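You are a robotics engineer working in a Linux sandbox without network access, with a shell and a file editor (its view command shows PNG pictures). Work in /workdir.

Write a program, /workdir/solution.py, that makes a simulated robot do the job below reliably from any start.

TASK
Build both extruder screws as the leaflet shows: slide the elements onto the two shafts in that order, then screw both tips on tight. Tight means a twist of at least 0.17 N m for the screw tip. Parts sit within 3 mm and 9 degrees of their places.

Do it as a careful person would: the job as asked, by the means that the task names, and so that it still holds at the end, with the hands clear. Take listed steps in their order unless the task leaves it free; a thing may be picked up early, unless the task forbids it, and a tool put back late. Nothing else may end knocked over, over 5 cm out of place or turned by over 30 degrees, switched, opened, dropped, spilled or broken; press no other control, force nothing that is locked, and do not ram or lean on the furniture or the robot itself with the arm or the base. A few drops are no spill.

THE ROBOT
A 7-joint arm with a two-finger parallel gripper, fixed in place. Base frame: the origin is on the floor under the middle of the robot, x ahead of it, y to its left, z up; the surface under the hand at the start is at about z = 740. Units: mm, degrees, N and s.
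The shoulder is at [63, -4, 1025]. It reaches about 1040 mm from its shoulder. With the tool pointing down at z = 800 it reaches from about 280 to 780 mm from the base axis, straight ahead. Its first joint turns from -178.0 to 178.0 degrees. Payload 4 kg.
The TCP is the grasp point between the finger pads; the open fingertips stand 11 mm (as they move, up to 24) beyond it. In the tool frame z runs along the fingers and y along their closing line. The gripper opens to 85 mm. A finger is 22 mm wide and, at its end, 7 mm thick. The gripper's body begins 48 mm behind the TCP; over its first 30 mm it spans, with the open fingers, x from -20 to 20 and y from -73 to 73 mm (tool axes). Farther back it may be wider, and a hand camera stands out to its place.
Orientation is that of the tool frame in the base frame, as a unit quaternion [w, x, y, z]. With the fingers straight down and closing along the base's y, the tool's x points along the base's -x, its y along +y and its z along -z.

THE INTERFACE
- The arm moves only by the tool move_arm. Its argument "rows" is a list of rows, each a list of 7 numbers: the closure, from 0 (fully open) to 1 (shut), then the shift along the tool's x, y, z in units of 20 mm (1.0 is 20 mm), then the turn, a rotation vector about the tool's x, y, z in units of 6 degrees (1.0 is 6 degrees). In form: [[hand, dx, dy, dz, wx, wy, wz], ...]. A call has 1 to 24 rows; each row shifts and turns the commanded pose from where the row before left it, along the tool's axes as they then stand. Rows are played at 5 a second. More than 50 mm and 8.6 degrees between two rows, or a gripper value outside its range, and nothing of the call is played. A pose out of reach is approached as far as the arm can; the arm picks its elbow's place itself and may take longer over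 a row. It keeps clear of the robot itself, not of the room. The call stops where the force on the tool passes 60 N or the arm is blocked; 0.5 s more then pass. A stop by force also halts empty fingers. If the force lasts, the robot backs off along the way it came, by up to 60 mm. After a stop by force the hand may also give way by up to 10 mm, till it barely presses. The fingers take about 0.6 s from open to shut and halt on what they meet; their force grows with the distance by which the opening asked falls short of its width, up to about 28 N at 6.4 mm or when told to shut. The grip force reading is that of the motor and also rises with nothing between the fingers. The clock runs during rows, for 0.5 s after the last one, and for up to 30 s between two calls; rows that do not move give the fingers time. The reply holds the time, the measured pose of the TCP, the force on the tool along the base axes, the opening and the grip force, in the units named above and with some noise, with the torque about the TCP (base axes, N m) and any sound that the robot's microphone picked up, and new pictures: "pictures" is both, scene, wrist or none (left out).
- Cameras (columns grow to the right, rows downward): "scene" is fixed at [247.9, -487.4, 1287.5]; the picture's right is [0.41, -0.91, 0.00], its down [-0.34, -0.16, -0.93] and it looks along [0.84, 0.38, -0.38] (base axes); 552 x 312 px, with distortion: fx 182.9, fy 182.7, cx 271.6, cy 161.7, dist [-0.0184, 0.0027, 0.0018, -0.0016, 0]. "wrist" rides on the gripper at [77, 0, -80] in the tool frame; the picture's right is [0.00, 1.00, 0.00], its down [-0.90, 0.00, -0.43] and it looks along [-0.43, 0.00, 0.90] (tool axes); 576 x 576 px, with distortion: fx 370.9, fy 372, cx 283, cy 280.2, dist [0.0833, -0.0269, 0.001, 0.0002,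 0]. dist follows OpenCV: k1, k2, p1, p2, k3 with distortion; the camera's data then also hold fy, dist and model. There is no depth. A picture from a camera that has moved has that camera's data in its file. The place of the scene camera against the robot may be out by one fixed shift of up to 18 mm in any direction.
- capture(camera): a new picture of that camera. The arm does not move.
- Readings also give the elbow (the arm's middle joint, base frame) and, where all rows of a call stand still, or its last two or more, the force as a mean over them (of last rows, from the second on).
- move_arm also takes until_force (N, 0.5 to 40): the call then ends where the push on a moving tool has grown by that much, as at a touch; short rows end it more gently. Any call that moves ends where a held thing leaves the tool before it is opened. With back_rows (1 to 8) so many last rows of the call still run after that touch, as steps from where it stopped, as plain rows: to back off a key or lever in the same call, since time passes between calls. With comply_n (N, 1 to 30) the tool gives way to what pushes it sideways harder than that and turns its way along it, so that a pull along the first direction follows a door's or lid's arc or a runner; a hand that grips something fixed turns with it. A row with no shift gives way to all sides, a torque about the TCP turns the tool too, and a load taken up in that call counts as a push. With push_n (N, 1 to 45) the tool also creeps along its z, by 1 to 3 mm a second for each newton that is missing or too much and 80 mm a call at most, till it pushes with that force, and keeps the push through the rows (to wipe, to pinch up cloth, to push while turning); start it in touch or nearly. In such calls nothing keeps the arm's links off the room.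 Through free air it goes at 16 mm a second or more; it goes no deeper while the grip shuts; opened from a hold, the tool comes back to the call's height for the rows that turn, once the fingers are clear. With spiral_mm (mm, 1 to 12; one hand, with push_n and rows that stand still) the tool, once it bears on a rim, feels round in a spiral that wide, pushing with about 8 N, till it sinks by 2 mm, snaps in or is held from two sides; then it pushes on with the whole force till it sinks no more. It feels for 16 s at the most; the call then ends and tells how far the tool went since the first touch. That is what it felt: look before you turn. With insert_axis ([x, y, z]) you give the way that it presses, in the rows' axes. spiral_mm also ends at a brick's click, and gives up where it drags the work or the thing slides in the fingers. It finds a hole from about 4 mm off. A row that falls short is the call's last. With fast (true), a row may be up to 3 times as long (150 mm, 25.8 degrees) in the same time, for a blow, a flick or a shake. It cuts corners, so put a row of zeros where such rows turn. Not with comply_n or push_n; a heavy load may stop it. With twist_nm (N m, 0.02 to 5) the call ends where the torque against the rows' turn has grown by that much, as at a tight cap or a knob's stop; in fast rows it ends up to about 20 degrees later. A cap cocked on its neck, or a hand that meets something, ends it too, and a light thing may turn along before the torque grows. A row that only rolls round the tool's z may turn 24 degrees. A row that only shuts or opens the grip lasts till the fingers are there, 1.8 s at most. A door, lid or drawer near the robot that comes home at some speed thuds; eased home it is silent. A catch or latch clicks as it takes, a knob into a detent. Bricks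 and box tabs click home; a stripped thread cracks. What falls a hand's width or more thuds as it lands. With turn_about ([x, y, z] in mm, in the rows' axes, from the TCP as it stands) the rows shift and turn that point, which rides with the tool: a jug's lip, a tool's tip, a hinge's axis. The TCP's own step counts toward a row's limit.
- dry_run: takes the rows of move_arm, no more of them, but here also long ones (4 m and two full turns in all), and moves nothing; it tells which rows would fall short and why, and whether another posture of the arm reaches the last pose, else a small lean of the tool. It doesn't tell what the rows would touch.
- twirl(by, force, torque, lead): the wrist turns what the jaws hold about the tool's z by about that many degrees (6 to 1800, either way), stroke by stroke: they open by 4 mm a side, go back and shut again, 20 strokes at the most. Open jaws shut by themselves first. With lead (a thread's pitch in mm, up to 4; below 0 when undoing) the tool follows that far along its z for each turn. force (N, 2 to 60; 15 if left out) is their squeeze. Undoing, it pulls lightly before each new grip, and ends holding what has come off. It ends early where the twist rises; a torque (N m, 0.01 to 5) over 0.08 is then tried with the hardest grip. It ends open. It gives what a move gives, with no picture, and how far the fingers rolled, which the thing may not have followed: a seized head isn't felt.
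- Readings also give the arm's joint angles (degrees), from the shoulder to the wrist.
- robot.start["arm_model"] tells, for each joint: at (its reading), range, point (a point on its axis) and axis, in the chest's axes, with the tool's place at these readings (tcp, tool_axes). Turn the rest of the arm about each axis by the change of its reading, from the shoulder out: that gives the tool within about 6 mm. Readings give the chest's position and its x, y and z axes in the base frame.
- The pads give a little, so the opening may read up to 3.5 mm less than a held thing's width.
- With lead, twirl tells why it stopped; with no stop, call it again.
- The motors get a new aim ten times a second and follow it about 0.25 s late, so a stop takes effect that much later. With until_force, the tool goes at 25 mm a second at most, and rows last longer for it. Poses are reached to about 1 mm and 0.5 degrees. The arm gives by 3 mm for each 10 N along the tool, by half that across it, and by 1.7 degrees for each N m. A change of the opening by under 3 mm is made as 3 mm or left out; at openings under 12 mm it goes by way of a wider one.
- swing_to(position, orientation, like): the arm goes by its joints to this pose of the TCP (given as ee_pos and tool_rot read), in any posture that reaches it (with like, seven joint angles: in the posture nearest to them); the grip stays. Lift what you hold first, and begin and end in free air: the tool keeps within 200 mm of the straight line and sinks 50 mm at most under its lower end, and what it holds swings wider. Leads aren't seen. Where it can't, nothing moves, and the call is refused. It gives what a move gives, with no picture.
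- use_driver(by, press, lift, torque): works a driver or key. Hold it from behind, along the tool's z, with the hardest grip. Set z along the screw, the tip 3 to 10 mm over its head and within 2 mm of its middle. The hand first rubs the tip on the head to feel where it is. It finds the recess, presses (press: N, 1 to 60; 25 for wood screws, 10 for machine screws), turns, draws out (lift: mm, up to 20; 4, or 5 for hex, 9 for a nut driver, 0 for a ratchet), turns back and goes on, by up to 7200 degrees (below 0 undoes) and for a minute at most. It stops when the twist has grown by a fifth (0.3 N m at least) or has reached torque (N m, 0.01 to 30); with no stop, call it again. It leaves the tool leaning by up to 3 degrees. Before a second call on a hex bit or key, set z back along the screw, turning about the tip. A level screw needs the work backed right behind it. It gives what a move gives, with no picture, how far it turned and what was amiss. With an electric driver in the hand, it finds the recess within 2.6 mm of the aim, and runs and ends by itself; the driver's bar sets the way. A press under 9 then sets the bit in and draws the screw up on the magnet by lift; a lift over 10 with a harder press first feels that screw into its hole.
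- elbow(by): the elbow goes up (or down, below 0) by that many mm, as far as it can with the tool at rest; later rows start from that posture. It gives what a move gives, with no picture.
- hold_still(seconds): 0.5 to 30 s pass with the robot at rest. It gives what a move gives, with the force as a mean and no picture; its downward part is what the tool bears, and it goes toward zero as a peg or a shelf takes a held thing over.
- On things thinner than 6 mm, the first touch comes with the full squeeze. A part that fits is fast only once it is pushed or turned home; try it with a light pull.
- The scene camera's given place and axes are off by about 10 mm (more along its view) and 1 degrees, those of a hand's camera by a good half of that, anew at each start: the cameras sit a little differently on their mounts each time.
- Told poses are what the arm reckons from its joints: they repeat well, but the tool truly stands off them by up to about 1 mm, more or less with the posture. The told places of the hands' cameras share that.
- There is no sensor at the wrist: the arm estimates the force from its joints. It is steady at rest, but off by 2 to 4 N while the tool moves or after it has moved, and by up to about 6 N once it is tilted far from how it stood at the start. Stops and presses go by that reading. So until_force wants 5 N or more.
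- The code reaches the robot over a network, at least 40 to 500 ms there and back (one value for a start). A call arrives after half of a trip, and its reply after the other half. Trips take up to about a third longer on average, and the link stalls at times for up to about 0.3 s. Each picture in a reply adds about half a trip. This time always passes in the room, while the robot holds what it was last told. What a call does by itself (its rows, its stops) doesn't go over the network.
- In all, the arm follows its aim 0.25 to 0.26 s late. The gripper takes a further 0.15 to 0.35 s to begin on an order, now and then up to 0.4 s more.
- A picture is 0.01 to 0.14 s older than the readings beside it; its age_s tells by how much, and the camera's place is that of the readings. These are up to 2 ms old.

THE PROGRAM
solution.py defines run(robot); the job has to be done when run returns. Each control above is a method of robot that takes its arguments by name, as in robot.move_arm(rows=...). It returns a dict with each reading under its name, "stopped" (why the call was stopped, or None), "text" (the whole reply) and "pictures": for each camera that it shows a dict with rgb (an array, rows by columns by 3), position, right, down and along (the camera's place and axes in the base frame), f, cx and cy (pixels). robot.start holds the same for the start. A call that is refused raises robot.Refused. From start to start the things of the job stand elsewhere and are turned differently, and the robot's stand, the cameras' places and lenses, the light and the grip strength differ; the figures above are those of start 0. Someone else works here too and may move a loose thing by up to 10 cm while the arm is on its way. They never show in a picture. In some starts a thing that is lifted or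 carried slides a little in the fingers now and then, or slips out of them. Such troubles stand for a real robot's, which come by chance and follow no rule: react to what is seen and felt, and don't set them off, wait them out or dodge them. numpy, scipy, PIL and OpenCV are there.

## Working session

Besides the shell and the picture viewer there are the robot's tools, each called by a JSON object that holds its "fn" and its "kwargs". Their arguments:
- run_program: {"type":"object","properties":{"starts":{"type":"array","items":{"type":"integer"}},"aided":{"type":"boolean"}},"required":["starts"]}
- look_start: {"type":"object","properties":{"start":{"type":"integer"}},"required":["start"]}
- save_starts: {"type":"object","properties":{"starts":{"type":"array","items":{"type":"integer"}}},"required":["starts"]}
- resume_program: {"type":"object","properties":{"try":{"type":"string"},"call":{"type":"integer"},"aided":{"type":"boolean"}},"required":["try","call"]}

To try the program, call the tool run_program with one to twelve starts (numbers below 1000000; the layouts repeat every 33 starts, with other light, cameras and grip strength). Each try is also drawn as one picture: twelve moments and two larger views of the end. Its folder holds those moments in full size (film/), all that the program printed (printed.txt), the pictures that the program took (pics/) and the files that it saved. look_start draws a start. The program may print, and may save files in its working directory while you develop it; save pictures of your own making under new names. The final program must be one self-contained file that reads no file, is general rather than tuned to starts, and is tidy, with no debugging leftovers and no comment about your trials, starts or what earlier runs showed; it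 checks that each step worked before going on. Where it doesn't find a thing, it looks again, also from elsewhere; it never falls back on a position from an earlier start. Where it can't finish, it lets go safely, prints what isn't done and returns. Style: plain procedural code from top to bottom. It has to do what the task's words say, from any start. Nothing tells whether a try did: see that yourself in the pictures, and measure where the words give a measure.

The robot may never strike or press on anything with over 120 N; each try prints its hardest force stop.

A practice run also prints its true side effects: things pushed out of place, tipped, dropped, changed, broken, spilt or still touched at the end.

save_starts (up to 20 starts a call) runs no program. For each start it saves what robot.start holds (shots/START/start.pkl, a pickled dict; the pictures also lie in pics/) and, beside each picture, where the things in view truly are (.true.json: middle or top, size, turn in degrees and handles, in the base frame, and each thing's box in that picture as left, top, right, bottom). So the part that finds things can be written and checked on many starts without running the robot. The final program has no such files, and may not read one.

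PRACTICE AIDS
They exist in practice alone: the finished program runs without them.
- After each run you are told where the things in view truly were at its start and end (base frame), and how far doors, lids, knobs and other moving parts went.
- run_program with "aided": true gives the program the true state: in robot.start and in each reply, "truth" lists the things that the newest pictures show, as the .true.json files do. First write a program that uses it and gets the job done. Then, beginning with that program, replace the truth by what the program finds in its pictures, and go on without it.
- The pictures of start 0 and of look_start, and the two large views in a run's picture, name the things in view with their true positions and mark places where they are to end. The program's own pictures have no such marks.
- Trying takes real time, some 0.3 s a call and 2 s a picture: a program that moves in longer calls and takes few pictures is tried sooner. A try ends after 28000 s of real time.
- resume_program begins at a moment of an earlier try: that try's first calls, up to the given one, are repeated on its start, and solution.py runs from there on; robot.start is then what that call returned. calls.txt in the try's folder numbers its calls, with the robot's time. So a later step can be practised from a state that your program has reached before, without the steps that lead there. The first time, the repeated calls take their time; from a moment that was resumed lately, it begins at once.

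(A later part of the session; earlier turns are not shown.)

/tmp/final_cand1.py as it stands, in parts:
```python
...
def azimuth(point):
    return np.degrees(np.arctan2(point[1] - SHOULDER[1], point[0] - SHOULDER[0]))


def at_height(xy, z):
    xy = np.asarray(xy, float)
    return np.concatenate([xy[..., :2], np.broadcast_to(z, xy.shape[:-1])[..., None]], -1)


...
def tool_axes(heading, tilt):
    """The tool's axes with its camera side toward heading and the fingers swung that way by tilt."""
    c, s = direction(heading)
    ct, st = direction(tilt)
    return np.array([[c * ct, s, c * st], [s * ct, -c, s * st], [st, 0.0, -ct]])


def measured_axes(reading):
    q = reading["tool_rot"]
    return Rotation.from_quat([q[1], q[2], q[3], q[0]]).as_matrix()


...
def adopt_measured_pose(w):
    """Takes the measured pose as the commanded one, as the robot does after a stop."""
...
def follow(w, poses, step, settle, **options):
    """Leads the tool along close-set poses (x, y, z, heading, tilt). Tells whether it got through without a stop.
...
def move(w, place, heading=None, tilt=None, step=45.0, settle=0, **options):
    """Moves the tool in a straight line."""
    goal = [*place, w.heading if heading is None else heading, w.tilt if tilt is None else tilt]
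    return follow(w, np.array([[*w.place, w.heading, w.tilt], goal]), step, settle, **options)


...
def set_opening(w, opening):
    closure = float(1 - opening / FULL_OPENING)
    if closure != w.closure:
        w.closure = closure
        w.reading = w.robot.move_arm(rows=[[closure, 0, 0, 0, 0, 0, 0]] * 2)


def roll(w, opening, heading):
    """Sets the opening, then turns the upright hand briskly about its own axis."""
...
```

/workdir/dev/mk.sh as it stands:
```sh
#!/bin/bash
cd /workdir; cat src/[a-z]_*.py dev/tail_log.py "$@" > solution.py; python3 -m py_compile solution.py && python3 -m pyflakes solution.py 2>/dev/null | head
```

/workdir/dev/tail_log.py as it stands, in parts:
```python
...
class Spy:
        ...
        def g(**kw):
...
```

```bash
cd /workdir && cat src/f_parts.py src/g_fit.py
```

```text
# ---------------------------------------------------------------- the leaflet and the loose parts

def find_leaflet(w, views):
    """The level frame at the middle of the leaflet's foot, behind the stand; None if none shows."""
    us, vs = np.arange(100.0, 400.0), np.arange(-380.0, 381.0, 4.0)
    best = (0.0, None)
    shades = [np.log(v.rgb.sum(-1) + 10) for v in views]
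    sights = [bench_sight(w, v) for v in views]
    for turn in np.arange(-12.0, 12.1, 1.0):
        frame = w.stand + [0, 0, turn]
        points = at_height(from_frame(frame, np.stack(np.meshgrid(us, vs, indexing="ij"), -1)), TABLE_Z)
        total, weight = 0.0, 0.01
        for view, shade, sight in zip(views, shades, sights):
            pixels = project(view, w.mount, points)
            seen = cv2.erode(sample(sight, pixels), np.ones((9, 1), np.uint8))
            total = total + seen * np.gradient(cv2.GaussianBlur(sample(shade, pixels), (3, 5), 1.0), axis=0)
            weight = weight + seen
        edge = np.clip(np.abs(total / weight) / 0.02, 0, 1)
        line = cv2.blur(edge, (int(2 * LEAFLET_HALF / 4), 1), borderType=cv2.BORDER_CONSTANT)
        rows = np.flatnonzero(line.max(1) > 0.7)
        if len(rows):
            row = rows[0] + np.argmax(line[rows[0]:rows[0] + 4].max(1))
            foot = np.array([*from_frame(frame, [us[row], vs[np.argmax(line[row])]]), frame[2]])
            score = line[row].max() + (us[-1] - into_frame(w.stand, foot)[0]) / 100
            best = max(best, (score, foot), key=lambda pair: pair[0])
    return best[1]


def column_outline(middle, radius, low, high):
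    ring = middle + radius * direction(np.arange(0, 360, 30))
    return np.vstack([at_height(ring, low), at_height(ring, high)])


def plate_sight(w, view):
    """Mask of the pixels that neither the hand nor the shafts fill."""
    mask = open_sight(view, w.mount)
    for shaft, top in zip(from_frame(w.stand, SHAFTS), w.stack_top):
        for column in (column_outline(shaft, 19, PLATE_Z, top), column_outline(shaft, 10, top, SHAFT_TOP_Z + 2)):
            blot(mask, outline_in_view(view, w.mount, column))
    return mask


def bench_sight(w, view):
    """Mask of the pixels that neither the hand, the stand nor the leaflet fills."""
    mask = plate_sight(w, view)
    solids = [(w.stand, box_corners(*[(-half - 1, half + 1) for half in PLATE_HALF], (TABLE_Z, PLATE_Z)))]
    if w.leaflet is not None:
        sheet = [[u, side * (LEAFLET_HALF + 6), z] for u, z in ((-4, TABLE_Z), (185, 1006)) for side in (-1, 1)]
        solids.append((w.leaflet, np.array(sheet)))
    for frame, corners in solids:
        blot(mask, outline_in_view(view, w.mount, at_height(from_frame(frame, corners), corners[:, 2])))
    return mask


def outline_in_view(view, mount, corners):
    """Pixels whose hull covers the part of a convex solid that lies in the camera's field."""
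    share = np.linspace(0, 1, 25)[:, None, None, None]
    points = (corners[:, None] * share + corners[None] * (1 - share)).reshape(-1, 3)
    place, axes = camera_pose(view, mount)
    q = (points - place) @ axes
    inside = np.abs(q[:, :2]).max(1) < 1.3 * q[:, 2]
    return project(view, mount, points[inside]) if inside.any() else np.full((1, 2), -9.0)


def disc(inner, outer, step):
    rim = np.linalg.norm(level_grid((0, 0), 0, outer, step), axis=-1)
    kernel = ((rim >= inner) & (rim <= outer)).astype(np.float32)
    return kernel / kernel.sum()


def round_brush(radius):
    return (disc(0, radius, 1.0) > 0).astype(np.uint8)


def colour_masks(relative):
    """Which pixels have each kind's colour; relative holds colours as multiples of the bench's."""
    r, g, b = np.moveaxis(relative, -1, 0)
    warm = r > 1.3 * b
    return {"reverse": b > 1.5 * r, "mixing": warm & (g > 0.67 * r), "tip": (r > 1.6 * b) & (g <= 0.67 * r),
            "kneading": ~warm & (b < 1.5 * r) & (r > 0.8 * g) & (g < 0.5)}


def find_bore(w, view, xy):
    """The middle of the dark hole in the top face of a conveying element near xy, or None if none shows."""
    step = 0.75
    grid = level_grid(xy, TABLE_Z + HEIGHT["conveying"], 24, step)
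    shade = np.log(sample(view.rgb, project(view, w.mount, grid)).sum(-1) + 20)
    quarters = np.array_split(direction(np.arange(0, 360, 15)), 4)
    rims = [np.mean([window(shade, 9 * d / step, 33) for d in quarter], axis=0) for quarter in quarters]
    hole = window(cv2.filter2D(shade, -1, disc(0, 6, step)), np.zeros(2), 33)
    best = peak(np.min(rims, axis=0) + np.mean(rims, axis=0) - 2 * hole)
    return xy + (best[0] - 16) * step if best and best[1] > 1.0 else None


def identify(w, view, sight, xy, ground):
    """Kind and middle of the part near xy; ground is the bench's colour there.

    The middle is None where the look is not clear: steel with no bore in view, or a patch too long for a part.
    """
    grid = level_grid(xy, TABLE_Z + 10, 60, 1.0)
    pixels, points = project(view, w.mount, grid), grid[..., :2]
    relative = cv2.GaussianBlur(sample(view.rgb, pixels), (0, 0), 0.75) / ground + 0.03
    seen, near = sample(sight, pixels) > 0.99, np.linalg.norm(points - xy, axis=-1) < 22
    masks = {kind: (mask & seen).astype(np.uint8) for kind, mask in colour_masks(relative).items()}
    kind = max(("reverse", "mixing", "tip"), key=lambda kind: masks[kind][near].sum())
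    if masks[kind][near].sum() < 110:
        # Shaded steel is dark too, but over less of its area and not bluish like a kneading block.
        dark = relative[near & (cv2.morphologyEx(masks["kneading"], cv2.MORPH_OPEN, round_brush(5)) > 0)]
        bluish = dark[:, 2].sum() / dark[:, 0].sum() - 1 if len(dark) > 100 else 0.0
        kind = "kneading" if len(dark) + 4000 * bluish > 350 else "conveying"
    if kind == "conveying":
        return kind, find_bore(w, view, xy)
    _, labels = cv2.connectedComponents(masks[kind])
    patch = labels == np.argmax(np.bincount(labels[near & (labels > 0)]))
    length = max(cv2.minAreaRect(points[patch].astype(np.float32))[1])
    if length > 100:
        return kind, None
    hull = cv2.moments(cv2.convexHull((points[patch & (near | (length < 44))] - xy).astype(np.float32)))
    middle = xy + np.array([hull["m10"], hull["m01"]]) / max(hull["m00"], 1)
    place, _ = camera_pose(view, w.mount)
    return kind, middle + (place[:2] - middle) * (min(HEIGHT[kind], 20) / 2 - 10) / (place[2] - TABLE_Z - 10)


def new_part(kind, xy, doubt=5.0, askew=False):
    """A loose part. Once inspected it stands (with a yaw), lies on its side (with its axis's heading) or is askew.

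    top points from its foot to its top, where that is known; failed lists the grasps that did not get it.
    """
    return SimpleNamespace(kind=kind, xy=xy, doubt=doubt, yaw=None, certainty=0.0, axis=None, askew=askew,
                           top=np.zeros(3), failed=[])


def ground_z(w, xy):
    return PLATE_Z if np.all(np.abs(into_frame(w.stand, xy)) < PLATE_HALF) else TABLE_Z


def in_work_area(w, points):
    u, v = np.moveaxis(into_frame(w.stand, points), -1, 0)
    return (np.abs(u) < 380) & (np.abs(v) < 560) & (np.linalg.norm(points[..., :2] - SHOULDER[:2], axis=-1) > 200)


def bench_map(w, view, sight, step):
    """A view as seen from straight above: its points, which are seen, which are busy and the ground's colour."""
    place, _ = camera_pose(view, w.mount)
    height, white = place[2] - PART_MIDDLE_Z, table_colour(view)
    grid = level_grid(place, PART_MIDDLE_Z, step * round(0.9 * height / step), step)
    pixels = project(view, w.mount, grid)
    seen = sample(sight, pixels) > 0.99
    rgb = sample(cv2.GaussianBlur(view.rgb, (0, 0), max(0.6, 220 / height)), pixels)
    filled = np.where(seen[..., None], rgb, white)[::2, ::2].astype(np.uint8)
    ground = cv2.resize(cv2.medianBlur(filled, 27), rgb.shape[1::-1]).astype(np.float32) + 1
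    tint, relative = np.log(ground / white), np.log((rgb + 2) / ground)
    is_bench = (np.ptp(tint, axis=-1) < 0.15) & (tint.mean(-1) > -0.7)
    slope = np.hypot(*np.gradient(np.log(rgb.mean(-1) + 8))) / step
    busy = (slope > 0.035) | (np.abs(relative.mean(-1)) > 0.33) | (np.ptp(relative, axis=-1) > 0.25) | ~is_bench
    busy = cv2.morphologyEx((busy & seen).astype(np.float32), cv2.MORPH_CLOSE, round_brush(3 / step))
    slant = np.linalg.norm(grid[..., :2] - place[:2], axis=-1) / height
    return SimpleNamespace(points=grid[..., :2], pixels=pixels, seen=seen, busy=busy * seen, ground=ground,
                           doubt=height / 400 + 2 * slant, usable=is_bench & (slant < 0.8) & in_work_area(w, grid))


def spot_strays(w, view, kind):
    """Places on the plate or at the leaflet's foot where a part of that kind seems to lie."""
    place, _ = camera_pose(view, w.mount)
    sight, white, found = plate_sight(w, view), table_colour(view), []
    zones = [(w.stand, PLATE_HALF - 2, PLATE_Z)]
    if w.leaflet is not None and kind != "conveying":
        zones.append((w.leaflet, (24, LEAFLET_HALF + 20), PART_MIDDLE_Z))
    for frame, halves, z in zones:
        points = from_frame(frame, np.stack(np.meshgrid(*[np.arange(-h, h + 1.0) for h in halves], indexing="ij"), -1))
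        pixels = project(view, w.mount, at_height(points, z))
        rgb = sample(view.rgb, pixels)
        odd = (teal_mask(rgb, white) == 0) & colour_masks(rgb / white + 0.03).get(kind, True)
        odd = (odd & (sample(sight, pixels) > 0.99)).astype(np.uint8)
        for operation, radius in ((cv2.MORPH_CLOSE, 2), (cv2.MORPH_OPEN, 7 if kind == "conveying" else 3)):
            odd = cv2.morphologyEx(odd, operation, round_brush(radius))
        count, labels = cv2.connectedComponents(odd)
        middles = [points[labels == i].mean(0) for i in range(1, count) if 250 < np.sum(labels == i) < 1600]
        found += [xy + (place[:2] - xy) * (ground_z(w, xy) + 13 - z) / (place[2] - z) for xy in middles]
    return found


def spot_parts(w, view, least_seen):
    """The parts of which a view shows at least that share, and a test for places where it shows bare bench."""
    step, sight = 1.5, bench_sight(w, view)
    bench = bench_map(w, view, sight, step)

    def shares(mask):
        rings = [disc(0, 10.5, step), disc(0, 18, step), disc(25.5, 33, step)]
        mask = mask.astype(np.float32)
        return np.array([cv2.filter2D(mask, -1, ring, borderType=cv2.BORDER_CONSTANT) for ring in rings])

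    seen, parts = shares(bench.seen), []
    bare = (seen[0] > 0.8) & (shares(bench.busy)[0] < 0.3 * seen[0])
    inland = np.abs(into_frame(w.stand, bench.points)[..., 0]) < 220
    # The second round finds parts that touch others, and takes only those that show clearly.
    for first_round, most_around in ((True, 0.3), (False, np.where(inland, 0.5, 0.3))):
        core, body, around = shares(bench.busy * sample(sight, bench.pixels)) / (seen + 1e-3)
        score = core * seen[0] + body * seen[1] - around
        tops = score == cv2.dilate(score, np.ones((21, 21), np.uint8))
        tops &= (core > 0.75) & (body > 0.42) & (around < most_around)
        for i, j in zip(*np.nonzero(tops & bench.usable & (seen[1] > least_seen) & (seen[2] > 0.4))):
            kind, xy = identify(w, view, sight, bench.points[i, j], bench.ground[i, j])
            doubt = bench.doubt[i, j] + 25 * (1 - seen[1, i, j])
            if xy is None and kind == "conveying" and first_round and seen[1, i, j] > 0.8:
                xy, doubt = bench.points[i, j], doubt + 2
            if xy is not None and all(np.linalg.norm(xy - part.xy) > SAME_PLACE for part in parts):
                parts.append(new_part(kind, xy, doubt))
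                blot(sight, project(view, w.mount, column_outline(xy, 15, TABLE_Z, TABLE_Z + HEIGHT[kind])))

    def is_bare(xy):
        i, j = np.round((xy - bench.points[0, 0]) / step).astype(int)
        return 0 <= min(i, j) and max(i, j) < len(bare) and bare[i, j]

    return parts, is_bare


# ---------------------------------------------------------------- measuring one part

def level_patch(w, view, xy, z, reach):
    """The picture about a point as seen from straight above, as slopes of each colour's logarithm per mm."""
    place, _ = camera_pose(view, w.mount)
    pixel = np.linalg.norm(at_height(xy, z) - place) / view.focal[0]
    step = 0.25 if pixel < 0.6 else 0.4
    grid = level_grid(xy, z, step * round((reach + 24) / step), step)
    rgb = cv2.GaussianBlur(sample(view.rgb, project(view, w.mount, grid)), (0, 0), 0.6 * pixel / step)
    slopes = np.array(np.gradient(np.log(rgb + 15), axis=(0, 1)), np.float32) / step * max(1.0, pixel / 0.5)
    roughness = np.sqrt(np.mean(slopes ** 2, axis=-1).sum(0))
    noise = 0.03 + 1.5 * np.median(roughness)
    return SimpleNamespace(xy=xy, points=grid[..., :2], step=step, size=2 * int(reach / step) + 1,
                           camera=place - at_height(xy, z), rgb=rgb, slopes=slopes, noise=noise,
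                           roughness=roughness / (roughness + noise),
                           doubled=np.sum((slopes[0] + 1j * slopes[1]) ** 2, axis=-1))


def rim_scores(patch, angles, length, rims):
    """For each middle within reach, how clearly edges run along rims given as (radius, depth, weight)."""
    step, total = patch.step, 0.0
    offsets = level_grid((0, 0), 0, step * np.ceil(length / 2 / step + 1), step)[..., :2]
    for angle in angles:
        normal, tangent = direction(angle), direction(angle + 90)
        line = np.maximum(1 - np.abs(offsets @ normal) / step, 0) * (np.abs(offsets @ tangent) < length / 2)
        slope = (normal[0] * patch.slopes[0] + normal[1] * patch.slopes[1]).astype(np.float32)
        edge = np.sqrt(np.mean(cv2.filter2D(slope, -1, line / line.sum()) ** 2, axis=-1))
        edge = edge / (edge + patch.noise)
        for radius, depth, weight in rims:
            sunk = depth / (patch.camera[2] + depth)
            for side in (-1, 1):
                offset = side * radius * (1 - sunk) * normal + sunk * patch.camera[:2]
                total = total + weight * window(edge, offset / step, patch.size)
    return total / (2 * len(angles))


def best_middle(patch, scores):
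    best = peak(scores)
    return (patch.xy, 0.0) if best is None else (patch.xy + (best[0] - patch.size // 2) * patch.step, best[1])


def body_points_of(kind, axis):
    """Points whose hull is a part on the bench, about its middle: upright, or lying with its top toward axis."""
    half, around = HEIGHT[kind] / 2, direction(np.arange(0, 360, 15))
    rings = [(12, -half), (12, half - 16), (3, half)] if kind == "tip" else [(13.5, -half), (13.5, half)]
    points = np.vstack([at_height(radius * around, z) for radius, z in rings])
    return points if axis is None else points @ tool_axes(axis, 90).T


def outline_scores(patch, solid, points):
    """For each middle within reach, how well a map of what looks solid fills the outline of the given points."""
    size = len(solid) - patch.size + 1
    outside = np.ones((size, size), np.float32)
    below, height = patch.camera[:2], patch.camera[2]
    corners = below + (points[:, :2] - below) * height / (height - points[:, 2:])
    blot(outside, corners[:, ::-1] / patch.step + size // 2)
    return cv2.matchTemplate(solid.astype(np.float32), 1 - outside, cv2.TM_CCOEFF_NORMED)


def solid_map(patch, kind):
    """How much each point of a patch looks like a part of that kind rather than like the bench."""
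    relative = np.log(patch.rgb + 10) - np.log(np.median(patch.rgb[[0, -1]], axis=(0, 1)) + 10)
    shade = relative.mean(-1)
    if kind == "conveying":
        return np.minimum(np.abs(shade - cv2.GaussianBlur(shade, (0, 0), 1.0 / patch.step)), 0.03)
    if kind == "kneading":
        return np.clip(shade / np.percentile(shade, 5), 0.55, 0.8)
    return np.clip((relative[..., 2] - relative[..., 0]) * (1 if kind == "reverse" else -1), 0, 0.6)


def measure_lying(w, view, kind, xy, reach):
    """Middle and axis of a part that lies on its side near xy, or None if none shows there."""
    patch = level_patch(w, view, xy, TABLE_Z + RADIUS[kind], reach)
    solid = solid_map(patch, kind)
    if kind == "conveying":
        flights = patch.doubled[np.linalg.norm(patch.points - xy, axis=-1) < 14]
        if np.abs(flights.sum()) < 0.3 * np.abs(flights).sum():
            return None
        axes, least = [np.degrees(np.angle(flights.sum())) / 2 - FLIGHT_ANGLE], 0.55
    else:
        standing = body_points_of(kind, None) + [0, 0, HEIGHT[kind] / 2 - RADIUS[kind]]
        axes = np.arange(0.0, 360.0 if kind == "tip" else 180.0, 4.0)
        least = max(0.7, outline_scores(patch, solid, standing).max() - 0.02)
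    fits = [(*best_middle(patch, outline_scores(patch, solid, body_points_of(kind, axis))), axis) for axis in axes]
    middle, score, axis = max(fits, key=lambda fit: fit[1])
    return SimpleNamespace(xy=middle, axis=axis) if score > least else None


def bore_facing(patch, middle):
    """The direction of the bore's flats (modulo 60 degrees), from the edges round its middle."""
    strength = np.clip(9.5 - np.linalg.norm(patch.points - middle, axis=-1), 0, 1) * np.abs(patch.doubled) ** 0.5
    return np.degrees(np.angle(np.sum(strength * np.exp(3j * np.angle(patch.doubled))))) / 6


def flank_strength(w, view, middle, z, lobes):
    """How clearly the two flanks of an oval top face show if its lobes point that way."""
    around = np.arange(-57.0, 58.0, 3.0)
    radius = 10.3 + 0.00094 * around ** 2
    outward = direction(lobes + np.array([[90.0], [270.0]]) + around)
    shade = np.log(cv2.GaussianBlur(view.rgb.mean(-1), (0, 0), 0.6) + 15)
    inside, outside = (sample(shade, project(view, w.mount, at_height(middle + (radius[:, None] + out) * outward, z)))
                       for out in (-0.45, 0.45))
    edge = np.abs(gaussian_filter1d(inside - outside, 2, mode="nearest"))
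    return np.mean(edge / (edge + 0.05))


def measure_part(w, view, kind, xy, foot_z, reach):
    """Middle and turn of an upright part within reach (mm) of xy, or None if none shows there."""
    top_z = foot_z + HEIGHT[kind]
    patch = level_patch(w, view, xy, top_z, reach)
    if kind == "tip":
        outline = body_points_of(kind, None) - [0, 0, HEIGHT[kind] / 2]
        middle, score = best_middle(patch, outline_scores(patch, solid_map(patch, kind), outline))
        return SimpleNamespace(xy=middle, yaw=0.0, certainty=1.0, bore=0.0) if score > 0.75 else None
    face = window(cv2.filter2D(patch.roughness, -1, disc(9, 10, patch.step)), np.zeros(2), patch.size)
    rims = [(BORE_MOUTH, 0, 0.5), (BORE, 1, 0.3), (BORE, HEIGHT[kind], 0.2)]
    facing = bore_facing(patch, xy)
    for _ in range(2):
        middle, score = best_middle(patch, rim_scores(patch, facing + np.array([0, 60, 120]), 6.5, rims) - face)
        facing = bore_facing(patch, middle)
    if score < LEAST_BORE_SCORE[kind]:
        return None
    yaws = facing + np.array([0, 60, 120])
    strengths = np.array([flank_strength(w, view, middle, top_z, yaw + TOP_LOBES.get(kind, 0)) for yaw in yaws])
    certainty = np.ptp(np.sort(strengths)[1:])
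    return SimpleNamespace(xy=middle, yaw=yaws[np.argmax(strengths)], certainty=certainty, bore=score)


def is_upside_down(w, view, kind, seen, top_z):
    """Whether the face that shows is an element's foot. Only two kinds have ends that differ."""
    if kind == "kneading":
        top, foot = (max(flank_strength(w, view, seen.xy, top_z, seen.yaw + lobes + turn) for turn in (0, 60, 120))
                     for lobes in (TOP_LOBES[kind], 0))
        return foot > top
    if kind == "mixing":
        around = np.arange(0.0, 360.0, 2.0)
        teeth = at_height(seen.xy + np.array([12.6, 13.2, 13.8])[:, None, None] * direction(seen.yaw + around), top_z)
        colour = np.log(sample(view.rgb, project(view, w.mount, teeth)) + 10).mean(0)
        return (colour[:, 0] - colour[:, 2]) @ np.sin(np.radians(12 * around)) < 0
    return False


def note_sighting(part, seen):
    """Takes over a new measurement, but keeps the lobes of an earlier one that showed them more clearly."""
    same_flats = part.yaw is not None and abs(wrap(seen.yaw - part.yaw, 60)) < 12
    if same_flats and part.certainty > seen.certainty:
        part.xy, part.yaw = seen.xy, part.yaw + wrap(seen.yaw - part.yaw, 60)
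    else:
        part.xy, part.yaw, part.certainty = seen.xy, seen.yaw, seen.certainty


def inspect_part(w, view, part):
    """Measures a loose part. Tells whether it stands or lies on the bench."""
    if ground_z(w, part.xy) > TABLE_Z:
        return False
    standing = measure_part(w, view, part.kind, part.xy, TABLE_Z, 8)
    lying = None if standing and standing.bore > 0.19 else measure_lying(w, view, part.kind, part.xy, 9)
    if lying:
        part.xy, part.axis, part.yaw = lying.xy, lying.axis, None
        if part.kind == "tip":
            part.top = at_height(direction(part.axis), 0)
    elif standing:
        part.axis = None
        note_sighting(part, standing)
    return bool(lying or standing)


def stands(part):
    return part.axis is None and not part.askew


def new_foot_on_shaft(w, before, after, shaft):
    """The foot height of what has come onto a shaft between two views from one place; None if nothing has."""
    seat, xy = w.stack_top[shaft], w.shafts[shaft]
    zs = np.arange(seat, SHAFT_TOP_Z + 2)
    facing = np.degrees(np.arctan2(after.place[1] - xy[1], after.place[0] - xy[0]))
    ring = xy + 11 * direction(facing + np.arange(-70, 71, 5))
    points = at_height(np.broadcast_to(ring, (len(zs), *ring.shape)), zs[:, None])
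    old, new = (sample(cv2.GaussianBlur(view.rgb, (0, 0), 1.5), project(view, w.mount, points)) / table_colour(view)
                for view in (before, after))
    change = np.percentile(np.abs(np.log((new + 0.08) / (old + 0.08))).max(-1), 70, axis=1)
    # Steel on the steel collar shows faintly, and mostly against the plate behind it.
    least, slack = (0.22, 85) if seat == SEAT_Z else (0.45, 3)
    changed = np.flatnonzero(np.convolve(change > least, np.ones(12), "valid") == 12)
    if not len(changed):
        return None
    return seat if changed[0] < slack else min(zs[changed[0]] + 8, HEX_TOP_Z)
```

```bash
cd /workdir && grep -n -B3 -m1 "set_opening<lever_tip" runs/061_start323/trace.txt | cut -c1-220; sed -n 350,358p runs/061_start323/calls.txt | cut -c1-200; cat > dev/e_tw5.py <<'EOF'
def _run(robot):
    w = SimpleNamespace(robot=robot, reading=robot.start, closure=1.0)
    adopt_measured_pose(w); w.reading=robot.hold_still(seconds=.5)
    tip=lambda: min([t for t in robot.truth if t['name']=='screw tip'],key=lambda t:np.linalg.norm(np.array(t['centre'])-w.place))
    top=lambda: min([t for t in robot.truth if t['name']=='conveying element'],key=lambda t:np.linalg.norm(np.array(t['centre'])-w.place))
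    xy=np.array(tip()['centre'][:2]); az=azimuth(xy); P=at_height(xy,941.)
    def show(s): r=w.reading; d=(np.array(r['ee_pos'])-P)@tool_axes(az+90,0); print(s,'%d(%d)'%(tip()['yaw'],top()['yaw']),np.round(d,1),'F',np.round(np.array(r['ft_force'])@measured_axes(r),1),'w',r['width'],'t %.0f'%r['time'],(r['stopped'] or '')[:60]); return d
    show('plain')
    for push,axis,T in ((42,[0,1,0],12),(42,[0,1,0],20),(45,[0.4,0.9,0],0),(45,[0.6,0.8,0],0)):
        set_opening(w,85); move(w,P,az+90,0.,settle=2); X,Y=w.axes[:,0],w.axes[:,1]; Q=P+30.5*Y-5*X
        move(w,Q-3*Y,step=10,settle=2); show('free')
        move(w,Q+2*Y,step=4); show('touch')
        z=[0,0,0,0,0,0,0]
        w.reading=robot.move_arm(rows=[z]*8+[[0,T/10/20,0,0,0,0,0]]*10+[z]*6,push_n=push,insert_axis=axis); show('push %s %s T%d'%(push,axis,T))
        print('     ',[l for l in w.reading['text'].split('\n') if l.split(':')[0] not in ('time','ee_pos','tool_rot','ft_force','ft_torque','width','gripper_force','joint angles','elbow','chest position','chest axes',"joints allow a turn about the tool's z of",'mean force')])
        w.reading=robot.hold_still(seconds=3); show('  held')
        adopt_measured_pose(w); move(w,w.place-5*Y,step=8,settle=2); show('  back1')
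        w.reading=robot.hold_still(seconds=.5); show('  back2')
EOF
dev/mk.sh dev/e_tw5.py
```

```text
547-      tip [(139.0, 938.0)]
548-354  turn_tip<screw_tip t699.5 r493.6 [540.0, 45.4, 950.8] h32 t0 F[0.3, -0.6, 1.0] Tz0.0 w23.6 g19.8 j[-34, 56, -84, 86, 55, 88, -18] {'twist_nm': 0.2} stopped in row 4: the torque grew by the amount asked; the comm
549-      tip [(138.0, 938.0)]
550:355  set_opening<lever_tip t701.3 r495.0 [540.0, 45.7, 950.8] h32 t0 F[0.9, 0.5, 0.6] Tz0.01 w85.2 g0.0 j[-33, 56, -84, 86, 55, 88, -18]   
350 692.9 s move_arm
351 695.5 s move_arm
352 696.2 s move_arm
353 697.5 s move_arm
354 699.5 s move_arm
355 701.3 s move_arm
356 703.6 s move_arm
357 705.2 s move_arm
358 707.5 s move_arm
```

{"fn": "resume_program", "kwargs": {"try": "061_start323", "call": 354, "aided": true}}

```text
start 323: the program ran to its end; ended at 762 s after 30 calls; force stops 0; side effects: none; picture: runs/062_start323/film.png
truly, at the start (base frame, mm): conveying element middle [690.0, 357.0, 753.0], turned 22.0 degrees; kneading block middle [357.0, 101.0, 750.0], turned 94.0 degrees; reverse element middle [522.0, 263.0, 747.0], turned -122.0 degrees; conveying element middle [434.0, 39.0, 753.0], turned 79.0 degrees; mixing element middle [343.0, 7.0, 748.0], turned -108.0 degrees; kneading block middle [608.0, 137.0, 750.0], turned -52.0 degrees; conveying element middle [443.0, 118.0, 753.0], turned 171.0 degrees; conveying element middle [638.0, -104.0, 753.0], turned -123.0 degrees; kneading block middle [555.0, -148.0, 750.0], turned -86.0 degrees; reverse element middle [386.0, -236.0, 747.0], turned 179.0 degrees; conveying element middle [699.0, 68.0, 753.0], turned 160.0 degrees; mixing element middle [664.0, -187.0, 748.0], turned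 23.0 degrees; kneading block middle [667.0, 8.0, 750.0], turned -80.0 degrees; conveying element middle [594.0, -232.0, 753.0], turned -158.0 degrees; screw tip middle [714.0, 259.0, 754.0], turned 166.0 degrees; screw tip middle [444.0, -21.0, 754.0], turned -14.0 degrees
truly, at the end (base frame, mm): conveying element middle [540.0, -45.0, 849.0], turned 89.0 degrees; kneading block middle [540.0, -45.0, 888.0], turned 90.0 degrees; reverse element middle [540.0, 45.0, 829.0], turned 90.0 degrees; conveying element middle [540.0, -45.0, 911.0], turned 90.0 degrees; mixing element middle [540.0, -45.0, 870.0], turned -149.0 degrees; kneading block middle [540.0, 45.0, 888.0], turned -93.0 degrees; conveying element middle [540.0, 45.0, 911.0], turned -93.0 degrees; conveying element middle [540.0, 45.0, 849.0], turned -92.0 degrees; kneading block middle [540.0, -45.0, 812.0], turned -90.0 degrees; reverse element middle [540.0, -45.0, 829.0], turned -90.0 degrees; conveying element middle [540.0, -45.0, 789.0], turned -90.0 degrees; mixing element middle [540.0, 45.0, 870.0], turned 27.0 degrees; kneading block middle [540.0, 45.0, 812.0], turned -91.0 degrees; conveying element middle [540.0, 45.0, 789.0], turned 90.0 degrees; screw tip middle [714.0, 259.0, 754.0], turned 166.0 degrees; screw tip middle [540.0, 45.0, 938.0], turned 136.0 degrees
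plain 138(-93) [  0.1   0.  -10.1] F [-0.5  0.2 -0.7] w 23.6 t 700 
free 138(-93) [-4.6 26.7 -0.1] F [ 0.5 -1.  -0.4] w 85.2 t 707 
touch 138(-93) [-4.8 31.2 -0.1] F [-2.  -3.7  0.5] w 85.2 t 708 
push 42 [0, 1, 0] T12 139(-93) [-4.2 32.   2.3] F [ -2.1 -40.9   1.7] w 85.6 t 713 
      []
  held 139(-93) [-4.3 32.   2.4] F [ -2.1 -40.8   1.9] w 85.6 t 716 
  back1 139(-93) [-4.5 31.5 -0.1] F [ -7.9 -35.3  -5.2] w 85.6 t 718 
  back2 139(-93) [-4.5 31.5 -0.1] F [ -7.8 -35.1  -5.3] w 85.6 t 719 
free 138(-93) [-5.6 27.9 -1. ] F [-0.1 -0.9  0.3] w 85.2 t 721 
touch 138(-93) [-5.3 31.2 -1.4] F [-2.7 -5.7 -0.5] w 85.2 t 722 
push 42 [0, 1, 0] T20 139(-93) [-4.3 32.2  2.2] F [ -3.4 -39.    7.8] w 85.6 t 727 
      []
  held 139(-93) [-4.4 32.2  2.2] F [ -3.4 -38.9   7.8] w 85.6 t 731 
  back1 139(-93) [-4.7 31.4 -2.1] F [ -6.8 -32.5  -7.8] w 85.6 t 732 
  back2 139(-93) [-4.6 31.4 -2.1] F [ -6.8 -32.5  -7. ] w 85.6 t 733 
free 136(-93) [-5.4 27.8 -1.7] F [ 0.3  1.8 -0.7] w 85.2 t 736 
touch 136(-93) [-6.1 31.1 -1.7] F [-0.3 -2.8 -0.9] w 85.2 t 737 
push 45 [0.4, 0.9, 0] T0 136(-93) [-5.2 31.6  2.7] F [-0.8 -2.7 -0.5] w 85.2 t 743 stopped in row 24: the arm was blocked (hand on something ou
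      ['stops so far: 1', 'stopped in row 24: the arm was blocked (hand on something outside); the commanded pose is now the measured one']
  held 136(-93) [-5.  31.6  2.5] F [-1.4 -2.3 -0.5] w 85.2 t 746 
  back1 136(-93) [-5.1 28.5  3.3] F [0.3 0.3 0.9] w 85.2 t 747 
  back2 136(-93) [-5.  28.6  3.5] F [0.3 0.3 0.9] w 85.2 t 748 
free 136(-93) [-5.2 28.1  0.3] F [ 0.6 -0.8 -0.5] w 85.2 t 751 
touch 136(-93) [-5.1 31.1  0.1] F [-1.9 -3.4 -1.4] w 85.2 t 752 
push 45 [0.6, 0.8, 0] T0 136(-93) [-2.4 31.2  4.7] F [ 0.4 -4.1 -0.5] w 85.2 t 756 stopped in row 19: the arm was blocked (hand on something ou
      ['stops so far: 2', 'stopped in row 19: the arm was blocked (hand on something outside); the commanded pose is now the measured one']
  held 136(-93) [-2.8 31.3  4.7] F [ 0.5 -3.8 -0.4] w 85.2 t 760 
  back1 136(-93) [-3.1 27.8  4.4] F [-0.5 -0.2  0.1] w 85.2 t 761 
  back2 136(-93) [-3.1 27.7  4.6] F [-0.5 -0.1  0.1] w 85.2 t 762
```

```bash
cd /workdir && cat > dev/e_tw6.py <<'EOF'
def _run(robot):
    w = SimpleNamespace(robot=robot, reading=robot.start, closure=1.0)
    adopt_measured_pose(w); w.reading=robot.hold_still(seconds=.5)
    tip=lambda: min([t for t in robot.truth if t['name']=='screw tip'],key=lambda t:np.linalg.norm(np.array(t['centre'])-w.place))
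    top=lambda: min([t for t in robot.truth if t['name']=='conveying element'],key=lambda t:np.linalg.norm(np.array(t['centre'])-w.place))
    xy=np.array(tip()['centre'][:2]); az=azimuth(xy); P=at_height(xy,941.)
    def show(s): r=w.reading; d=(np.array(r['ee_pos'])-P)@w.axes; print(s,'%d(%d)'%(tip()['yaw'],top()['yaw']),np.round(d,1),'F',np.round(np.array(r['ft_force'])@measured_axes(r),1),'w',r['width'],'j3',r['joint angles'][2],'t %.0f'%r['time'],(r['stopped'] or '')[:60]); return d
    show('plain')
    for el in (0,1):
      if el: move(w,P,step=10,settle=2); w.reading=robot.elbow(by=300); adopt_measured_pose(w)
      for dh,L,T in ((90,22,18),(90,22,26),(90,22,34),(90,30,30),(90,30,18),(-90,22,18),(-90,26,26)):
        set_opening(w,85); move(w,P,az+dh,0.,settle=2); X,Y=w.axes[:,0],w.axes[:,1]; Q=P+30.5*Y-5*X
        move(w,Q-3*Y,step=10,settle=2)
        follow(w,np.array([[*p,w.heading,0.] for p in (w.place,Q+4*Y,Q+L*Y+T*X)]),4,0)
        w.reading=robot.hold_still(seconds=2); show('dh%d L%d T%d'%(dh,L,T))
        if w.reading['stopped']: adopt_measured_pose(w)
        move(w,Q-3*Y+4*X,step=8,settle=2); d=np.array(w.reading['ee_pos'])-(Q-3*Y+4*X)
        if np.linalg.norm(d)>2: print('    back off by',np.round(d,1))
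EOF
dev/mk.sh dev/e_tw6.py
```

```text
(no output)
```

{"fn": "resume_program", "kwargs": {"try": "061_start323", "call": 354, "aided": true}}

```text
start 323: the program crashed; ended at 782 s after 41 calls; force stops 0; side effects: none; picture: runs/063_start323/film.png
truly, at the start (base frame, mm): conveying element middle [690.0, 357.0, 753.0], turned 22.0 degrees; kneading block middle [357.0, 101.0, 750.0], turned 94.0 degrees; reverse element middle [522.0, 263.0, 747.0], turned -122.0 degrees; conveying element middle [434.0, 39.0, 753.0], turned 79.0 degrees; mixing element middle [343.0, 7.0, 748.0], turned -108.0 degrees; kneading block middle [608.0, 137.0, 750.0], turned -52.0 degrees; conveying element middle [443.0, 118.0, 753.0], turned 171.0 degrees; conveying element middle [638.0, -104.0, 753.0], turned -123.0 degrees; kneading block middle [555.0, -148.0, 750.0], turned -86.0 degrees; reverse element middle [386.0, -236.0, 747.0], turned 179.0 degrees; conveying element middle [699.0, 68.0, 753.0], turned 160.0 degrees; mixing element middle [664.0, -187.0, 748.0], turned 23.0 degrees; kneading block middle [667.0, 8.0, 750.0], turned -80.0 degrees; conveying element middle [594.0, -232.0, 753.0], turned -158.0 degrees; screw tip middle [714.0, 259.0, 754.0], turned 166.0 degrees; screw tip middle [444.0, -21.0, 754.0], turned -14.0 degrees
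truly, at the end (base frame, mm): conveying element middle [540.0, -45.0, 849.0], turned 89.0 degrees; kneading block middle [540.0, -45.0, 888.0], turned 90.0 degrees; reverse element middle [540.0, 45.0, 829.0], turned 89.0 degrees; conveying element middle [540.0, -45.0, 911.0], turned 90.0 degrees; mixing element middle [540.0, -45.0, 870.0], turned -149.0 degrees; kneading block middle [540.0, 45.0, 888.0], turned -94.0 degrees; conveying element middle [540.0, 45.0, 911.0], turned -94.0 degrees; conveying element middle [540.0, 45.0, 849.0], turned -92.0 degrees; kneading block middle [540.0, -45.0, 812.0], turned -90.0 degrees; reverse element middle [540.0, -45.0, 829.0], turned -90.0 degrees; conveying element middle [540.0, -45.0, 789.0], turned -90.0 degrees; mixing element middle [540.0, 45.0, 870.0], turned 27.0 degrees; kneading block middle [540.0, 45.0, 812.0], turned -91.0 degrees; conveying element middle [540.0, 45.0, 789.0], turned 89.0 degrees; screw tip middle [714.0, 259.0, 754.0], turned 166.0 degrees; screw tip middle [540.0, 45.0, 938.0], turned 138.0 degrees
plain 138(-93) [  0.1  -0.1 -10.1] F [-0.5  0.2 -0.7] w 23.6 j3 -84.3 t 700 
dh90 L22 T18 138(-94) [-3.  31.8  1.8] F [-10.9 -32.2   2.4] w 85.6 j3 -91.0 t 712 
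dh90 L22 T26 138(-94) [ 4.3 31.7  2.2] F [-12.3 -31.8   5.8] w 85.6 j3 -91.0 t 721 
dh90 L22 T34 137(-94) [11.9 31.5  2.5] F [-11.4 -31.    2.7] w 85.6 j3 -91.1 t 731 
dh90 L30 T30 137(-94) [ 2.  31.6  0.8] F [ 0.4 -3.8  0.7] w 85.2 j3 -90.9 t 742 
dh90 L30 T18 137(-94) [-4.  32.   2.2] F [ -4.6 -38.8   5.1] w 85.6 j3 -92.0 t 751 
dh-90 L22 T18 137(-94) [ 7.2 35.4 -7.2] F [ -5.3 -31.2  -4. ] w 85.6 j3 -65.8 t 766 
dh-90 L26 T26 137(-94) [12.5 36.7 -9.1] F [ -8.8 -29.7  -8.7] w 85.6 j3 -66.6 t 775 
    back off by [ -4.5 -22.1  -4.7]
Traceback (most recent call last):
  File "solution.py", line 1505, in run
    try: _run(Spy(robot))
         ~~~~^^^^^^^^^^^^
  File "solution.py", line 1537, in _run
    set_opening(w,85); move(w,P,az+dh,0.,settle=2); X,Y=w.axes[:,0],w.axes[:,1]; Q=P+30.5*Y-5*X
                       ~~~~^^^^^^^^^^^^^^^^^^^^^^^
  File "solution.py", line 219, in move
    return follow(w, np.array([[*w.place, w.heading, w.tilt], goal]), step, settle, **options)
  File "solution.py", line 206, in follow
    w.reading = w.robot.move_arm(rows=rows[first:first + 24], **options)
                ~~~~~~~~~~~~~~~~^^^^^^^^^^^^^^^^^^^^^^^^^^^^^^^^^^^^^^^^
  File "solution.py", line 1474, in g
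    r=f(**kw); s.n+=1
Refused: row 1 steps farther than a row can; nothing moved
```

```bash
cd /workdir && cat > dev/lev.py <<'EOF'
import re,sys,numpy as np,ast
for f in sys.argv[1:]:
    L=open(f).read().split('\n'); print(f); out=[]; prev=None
    for i,l in enumerate(L):
        m=re.match(r'(\d+) (\S*) (\S+) t(\S+) r\S+ (\[.*?\]) h(\S+) t(\S+) F(\[.*?\]) Tz(\S+) w(\S+) g(\S+) j(\[.*?\])',l)
        if not m: continue
        p=np.array(ast.literal_eval(m[5])); F=np.array(ast.literal_eval(m[8])); h=np.radians(float(m[6])); X=np.array([np.cos(h),np.sin(h),0]); Y=np.array([np.sin(h),-np.cos(h),0])
        yaw=re.findall(r'\((-?[\d.]+),',L[i+1]) if i+1<len(L) else None
        if 'twist_nm' in l and 'torque grew' in l: out.append('\n  g%s j3 %d yaw%s:'%(m[11],ast.literal_eval(m[12])[2],yaw[0] if yaw else '?'))
        if m[2]=='hold_still' and 'lever' in m[3]:
            out.append(' (%.0f/%.0f x%.1f %s)'%(-F@X,-F@Y,(p-free)@X,yaw[0][:-2] if yaw else '?'))
        if 'lever' in m[3] and np.linalg.norm(F)<6: free=p
    print(''.join(out))
EOF
python3 dev/lev.py runs/061_start{323,127,209,213,327}/trace.txt
```

```text
runs/061_start323/trace.txt

  g19.8 j3 -84 yaw138.0: (9/34 x1.0 138) (10/34 x1.9 138) (8/34 x-1.1 138) (9/36 x2.3 138)
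  g19.5 j3 -88 yaw134.0: (8/35 x1.1 134) (9/35 x0.5 134) (8/36 x1.2 134) (8/36 x0.7 134)
  g20.2 j3 -87 yaw132.0: (9/35 x1.9 132) (9/33 x2.0 132) (8/36 x0.3 132) (9/33 x1.5 132)
  g20.2 j3 -77 yaw-156.0: (8/35 x1.1 -156) (7/36 x1.6 -157) (8/32 x1.5 -158) (9/35 x1.1 -158)
  g19.3 j3 -84 yaw-161.0: (6/35 x1.2 -161) (8/35 x1.5 -162) (9/34 x0.6 -162) (8/34 x2.1 -162)
  g19.5 j3 -88 yaw-164.0: (7/38 x0.9 -164) (7/36 x1.9 -164) (6/37 x0.8 -165) (7/36 x0.9 -165)
runs/061_start127/trace.txt

  g20.9 j3 -68 yaw-53.0: (14/25 x2.8 -54) (14/25 x0.1 -54) (13/26 x1.1 -54) (13/27 x2.1 -54)
  g20.6 j3 -70 yaw-57.0: (11/28 x2.0 -57) (13/27 x1.5 -58) (14/26 x0.8 -58) (12/28 x1.7 -58)
  g21.2 j3 -66 yaw-61.0: (13/27 x0.4 -61) (13/27 x2.2 -61) (13/27 x0.7 -61) (13/27 x0.4 -61)
  g20.4 j3 -63 yaw89.0: (12/28 x1.0 89) (14/26 x2.0 88) (12/25 x1.7 88) (13/25 x3.1 88)
  g20.9 j3 -69 yaw83.0: (13/25 x2.0 83) (13/25 x0.7 83) (12/25 x1.3 82) (11/25 x0.8 82)
  g20.6 j3 -70 yaw78.0: (14/26 x1.1 78) (12/26 x2.9 77) (12/27 x-0.1 77) (11/26 x2.6 76)
runs/061_start209/trace.txt

  g21.6 j3 -62 yaw-84.0: (11/31 x2.2 -84) (13/30 x1.1 -85) (10/29 x0.7 -85) (11/27 x1.4 -85)
  g21.5 j3 -62 yaw-89.0: (12/30 x2.1 -90) (12/30 x-0.8 -90) (12/28 x1.4 -90) (12/29 x0.6 -91)
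  g22.2 j3 -63 yaw-94.0: (14/28 x1.3 -95) (12/28 x1.7 -95) (11/29 x0.5 -95) (10/29 x0.9 -96)
  g21.6 j3 -64 yaw-179.0: (10/28 x0.8 -179) (13/27 x0.2 -180) (11/31 x1.3 -180) (12/28 x0.5 180)
  g21.8 j3 -63 yaw176.0: (12/27 x1.1 176) (12/27 x0.7 176) (12/28 x1.3 175) (12/29 x0.7 175)
  g21.3 j3 -81 yaw173.0: (9/30 x1.1 173) (10/31 x0.5 173) (10/31 x0.3 173) (11/31 x0.7 173)
runs/061_start213/trace.txt

  g22.0 j3 -54 yaw112.0: (11/31 x5.3 110) (13/29 x5.8 110) (13/32 x5.3 109) (11/29 x6.1 109)
  g22.1 j3 -52 yaw106.0: (11/29 x5.4 106) (12/30 x4.3 106) (10/31 x6.8 106) (13/30 x4.6 106)
  g21.6 j3 -53 yaw103.0: (11/30 x5.2 104) (11/31 x5.3 104) (12/31 x6.5 104) (12/30 x5.3 103)
  g22.7 j3 -53 yaw-62.0: (13/30 x5.1 -63) (12/29 x5.9 -63) (11/32 x6.2 -64) (12/31 x5.1 -65)
  g22.1 j3 -49 yaw-69.0: (12/30 x4.8 -69) (12/31 x5.0 -69) (10/32 x5.7 -69) (13/31 x5.9 -70)
  g22.1 j3 -53 yaw-72.0: (12/31 x5.5 -72) (13/31 x5.7 -72) (11/32 x4.6 -73) (12/31 x5.3 -73)
runs/061_start327/trace.txt

  g21.5 j3 -70 yaw-44.0: (13/28 x0.6 -44) (13/29 x1.5 -45) (12/29 x0.3 -45) (13/29 x1.6 -46)
  g21.7 j3 -69 yaw-49.0: (12/30 x0.9 -49) (13/30 x0.2 -49) (13/30 x1.8 -49) (13/29 x1.1 -49)
  g21.4 j3 -66 yaw-51.0: (11/29 x1.0 -51) (12/29 x0.9 -52) (12/30 x1.8 -52) (11/30 x1.9 -52)
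  g22.2 j3 -63 yaw-151.0: (12/29 x0.5 -152) (12/29 x0.7 -153) (12/29 x0.5 -154) (12/30 x1.2 -154)
  g21.6 j3 -68 yaw-157.0: (13/30 x1.1 -157) (12/30 x1.2 -157) (11/30 x0.6 -158) (11/30 x1.4 -158)
  g21.9 j3 -67 yaw-160.0: (13/31 x1.5 -160) (12/29 x0.6 -160) (11/30 x0.3 -160) (12/30 x0.9 -160)
```

```bash
cd /workdir && cat > dev/e_tw7.py <<'EOF'
def _run(robot):
    w = SimpleNamespace(robot=robot, reading=robot.start, closure=1.0)
    adopt_measured_pose(w); w.reading=robot.hold_still(seconds=.5)
    tip=lambda: min([t for t in robot.truth if t['name']=='screw tip'],key=lambda t:np.linalg.norm(np.array(t['centre'])-w.place))
    top=lambda: min([t for t in robot.truth if t['name']=='conveying element'],key=lambda t:np.linalg.norm(np.array(t['centre'])-w.place))
    xy=np.array(tip()['centre'][:2]); az=azimuth(xy); P=at_height(xy,950.5)
    def back(op,h): roll(w,op,az+h); move(w,P,az+h,0.)
    def stroke(op,cl,deg,**kw):
        back(op,110)
        w.reading=robot.move_arm(rows=[[c,0,0,0,0,0,deg/6] for c in cl],**kw); w.closure=cl[-1]; adopt_measured_pose(w)
        return '%d%s'%(tip()['yaw'],'!' if w.reading['stopped'] else '')
    o=lambda mm:1-mm/85
    print('start',tip()['yaw'])
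    for name,op,cl,deg,kw in (('impact37',37,[o(37)]+[1]*6,22,{}),('impact60',60,[o(60)]+[1]*7,22,{}),('pulse',37,[1,1,1,o(30),o(30),1,1,1,1,1],22,{}),
                       ('fast25',37,[1]*8,25.5,{'fast':True}),('fast60',37,[1]*3+[1],55,{'fast':True})):
        try:
            t0=w.reading['time']; r=[stroke(op,cl,deg,**kw) for i in range(5)]; print(name,r,'top',top()['yaw'],'%.0f s'%(w.reading['time']-t0))
        except robot.Refused as e: print(name,e)
EOF
dev/mk.sh dev/e_tw7.py
```

```text
(no output)
```

{"fn": "resume_program", "kwargs": {"try": "061_start323", "call": 354, "aided": true}}

```text
start 323: the program ran to its end; ended at 873 s after 64 calls; force stops 0; side effects: none; picture: runs/064_start323/film.png
truly, at the start (base frame, mm): conveying element middle [690.0, 357.0, 753.0], turned 22.0 degrees; kneading block middle [357.0, 101.0, 750.0], turned 94.0 degrees; reverse element middle [522.0, 263.0, 747.0], turned -122.0 degrees; conveying element middle [434.0, 39.0, 753.0], turned 79.0 degrees; mixing element middle [343.0, 7.0, 748.0], turned -108.0 degrees; kneading block middle [608.0, 137.0, 750.0], turned -52.0 degrees; conveying element middle [443.0, 118.0, 753.0], turned 171.0 degrees; conveying element middle [638.0, -104.0, 753.0], turned -123.0 degrees; kneading block middle [555.0, -148.0, 750.0], turned -86.0 degrees; reverse element middle [386.0, -236.0, 747.0], turned 179.0 degrees; conveying element middle [699.0, 68.0, 753.0], turned 160.0 degrees; mixing element middle [664.0, -187.0, 748.0], turned 23.0 degrees; kneading block middle [667.0, 8.0, 750.0], turned -80.0 degrees; conveying element middle [594.0, -232.0, 753.0], turned -158.0 degrees; screw tip middle [714.0, 259.0, 754.0], turned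 166.0 degrees; screw tip middle [444.0, -21.0, 754.0], turned -14.0 degrees
truly, at the end (base frame, mm): conveying element middle [540.0, -45.0, 849.0], turned 89.0 degrees; kneading block middle [540.0, -45.0, 888.0], turned 90.0 degrees; reverse element middle [540.0, 45.0, 829.0], turned 88.0 degrees; conveying element middle [540.0, -45.0, 911.0], turned 90.0 degrees; mixing element middle [540.0, -45.0, 870.0], turned -149.0 degrees; kneading block middle [540.0, 45.0, 888.0], turned -95.0 degrees; conveying element middle [540.0, 45.0, 911.0], turned -96.0 degrees; conveying element middle [540.0, 45.0, 849.0], turned -93.0 degrees; kneading block middle [540.0, -45.0, 812.0], turned -90.0 degrees; reverse element middle [540.0, -45.0, 829.0], turned -90.0 degrees; conveying element middle [540.0, -45.0, 789.0], turned -90.0 degrees; mixing element middle [540.0, 45.0, 870.0], turned 25.0 degrees; kneading block middle [540.0, 45.0, 812.0], turned -92.0 degrees; conveying element middle [540.0, 45.0, 789.0], turned 89.0 degrees; screw tip middle [714.0, 259.0, 754.0], turned 166.0 degrees; screw tip middle [540.0, 45.0, 938.0], turned 113.0 degrees
start 138.0
impact37 ['138', '137', '136', '136', '135'] top -95.0 34 s
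impact60 ['135', '135', '135', '134', '134'] top -96.0 41 s
pulse ['123', '119', '119', '119', '119'] top -96.0 45 s
fast25 ['114', '114', '113', '113', '113'] top -96.0 45 s
fast60 row 1 steps farther than a row can; nothing moved
```

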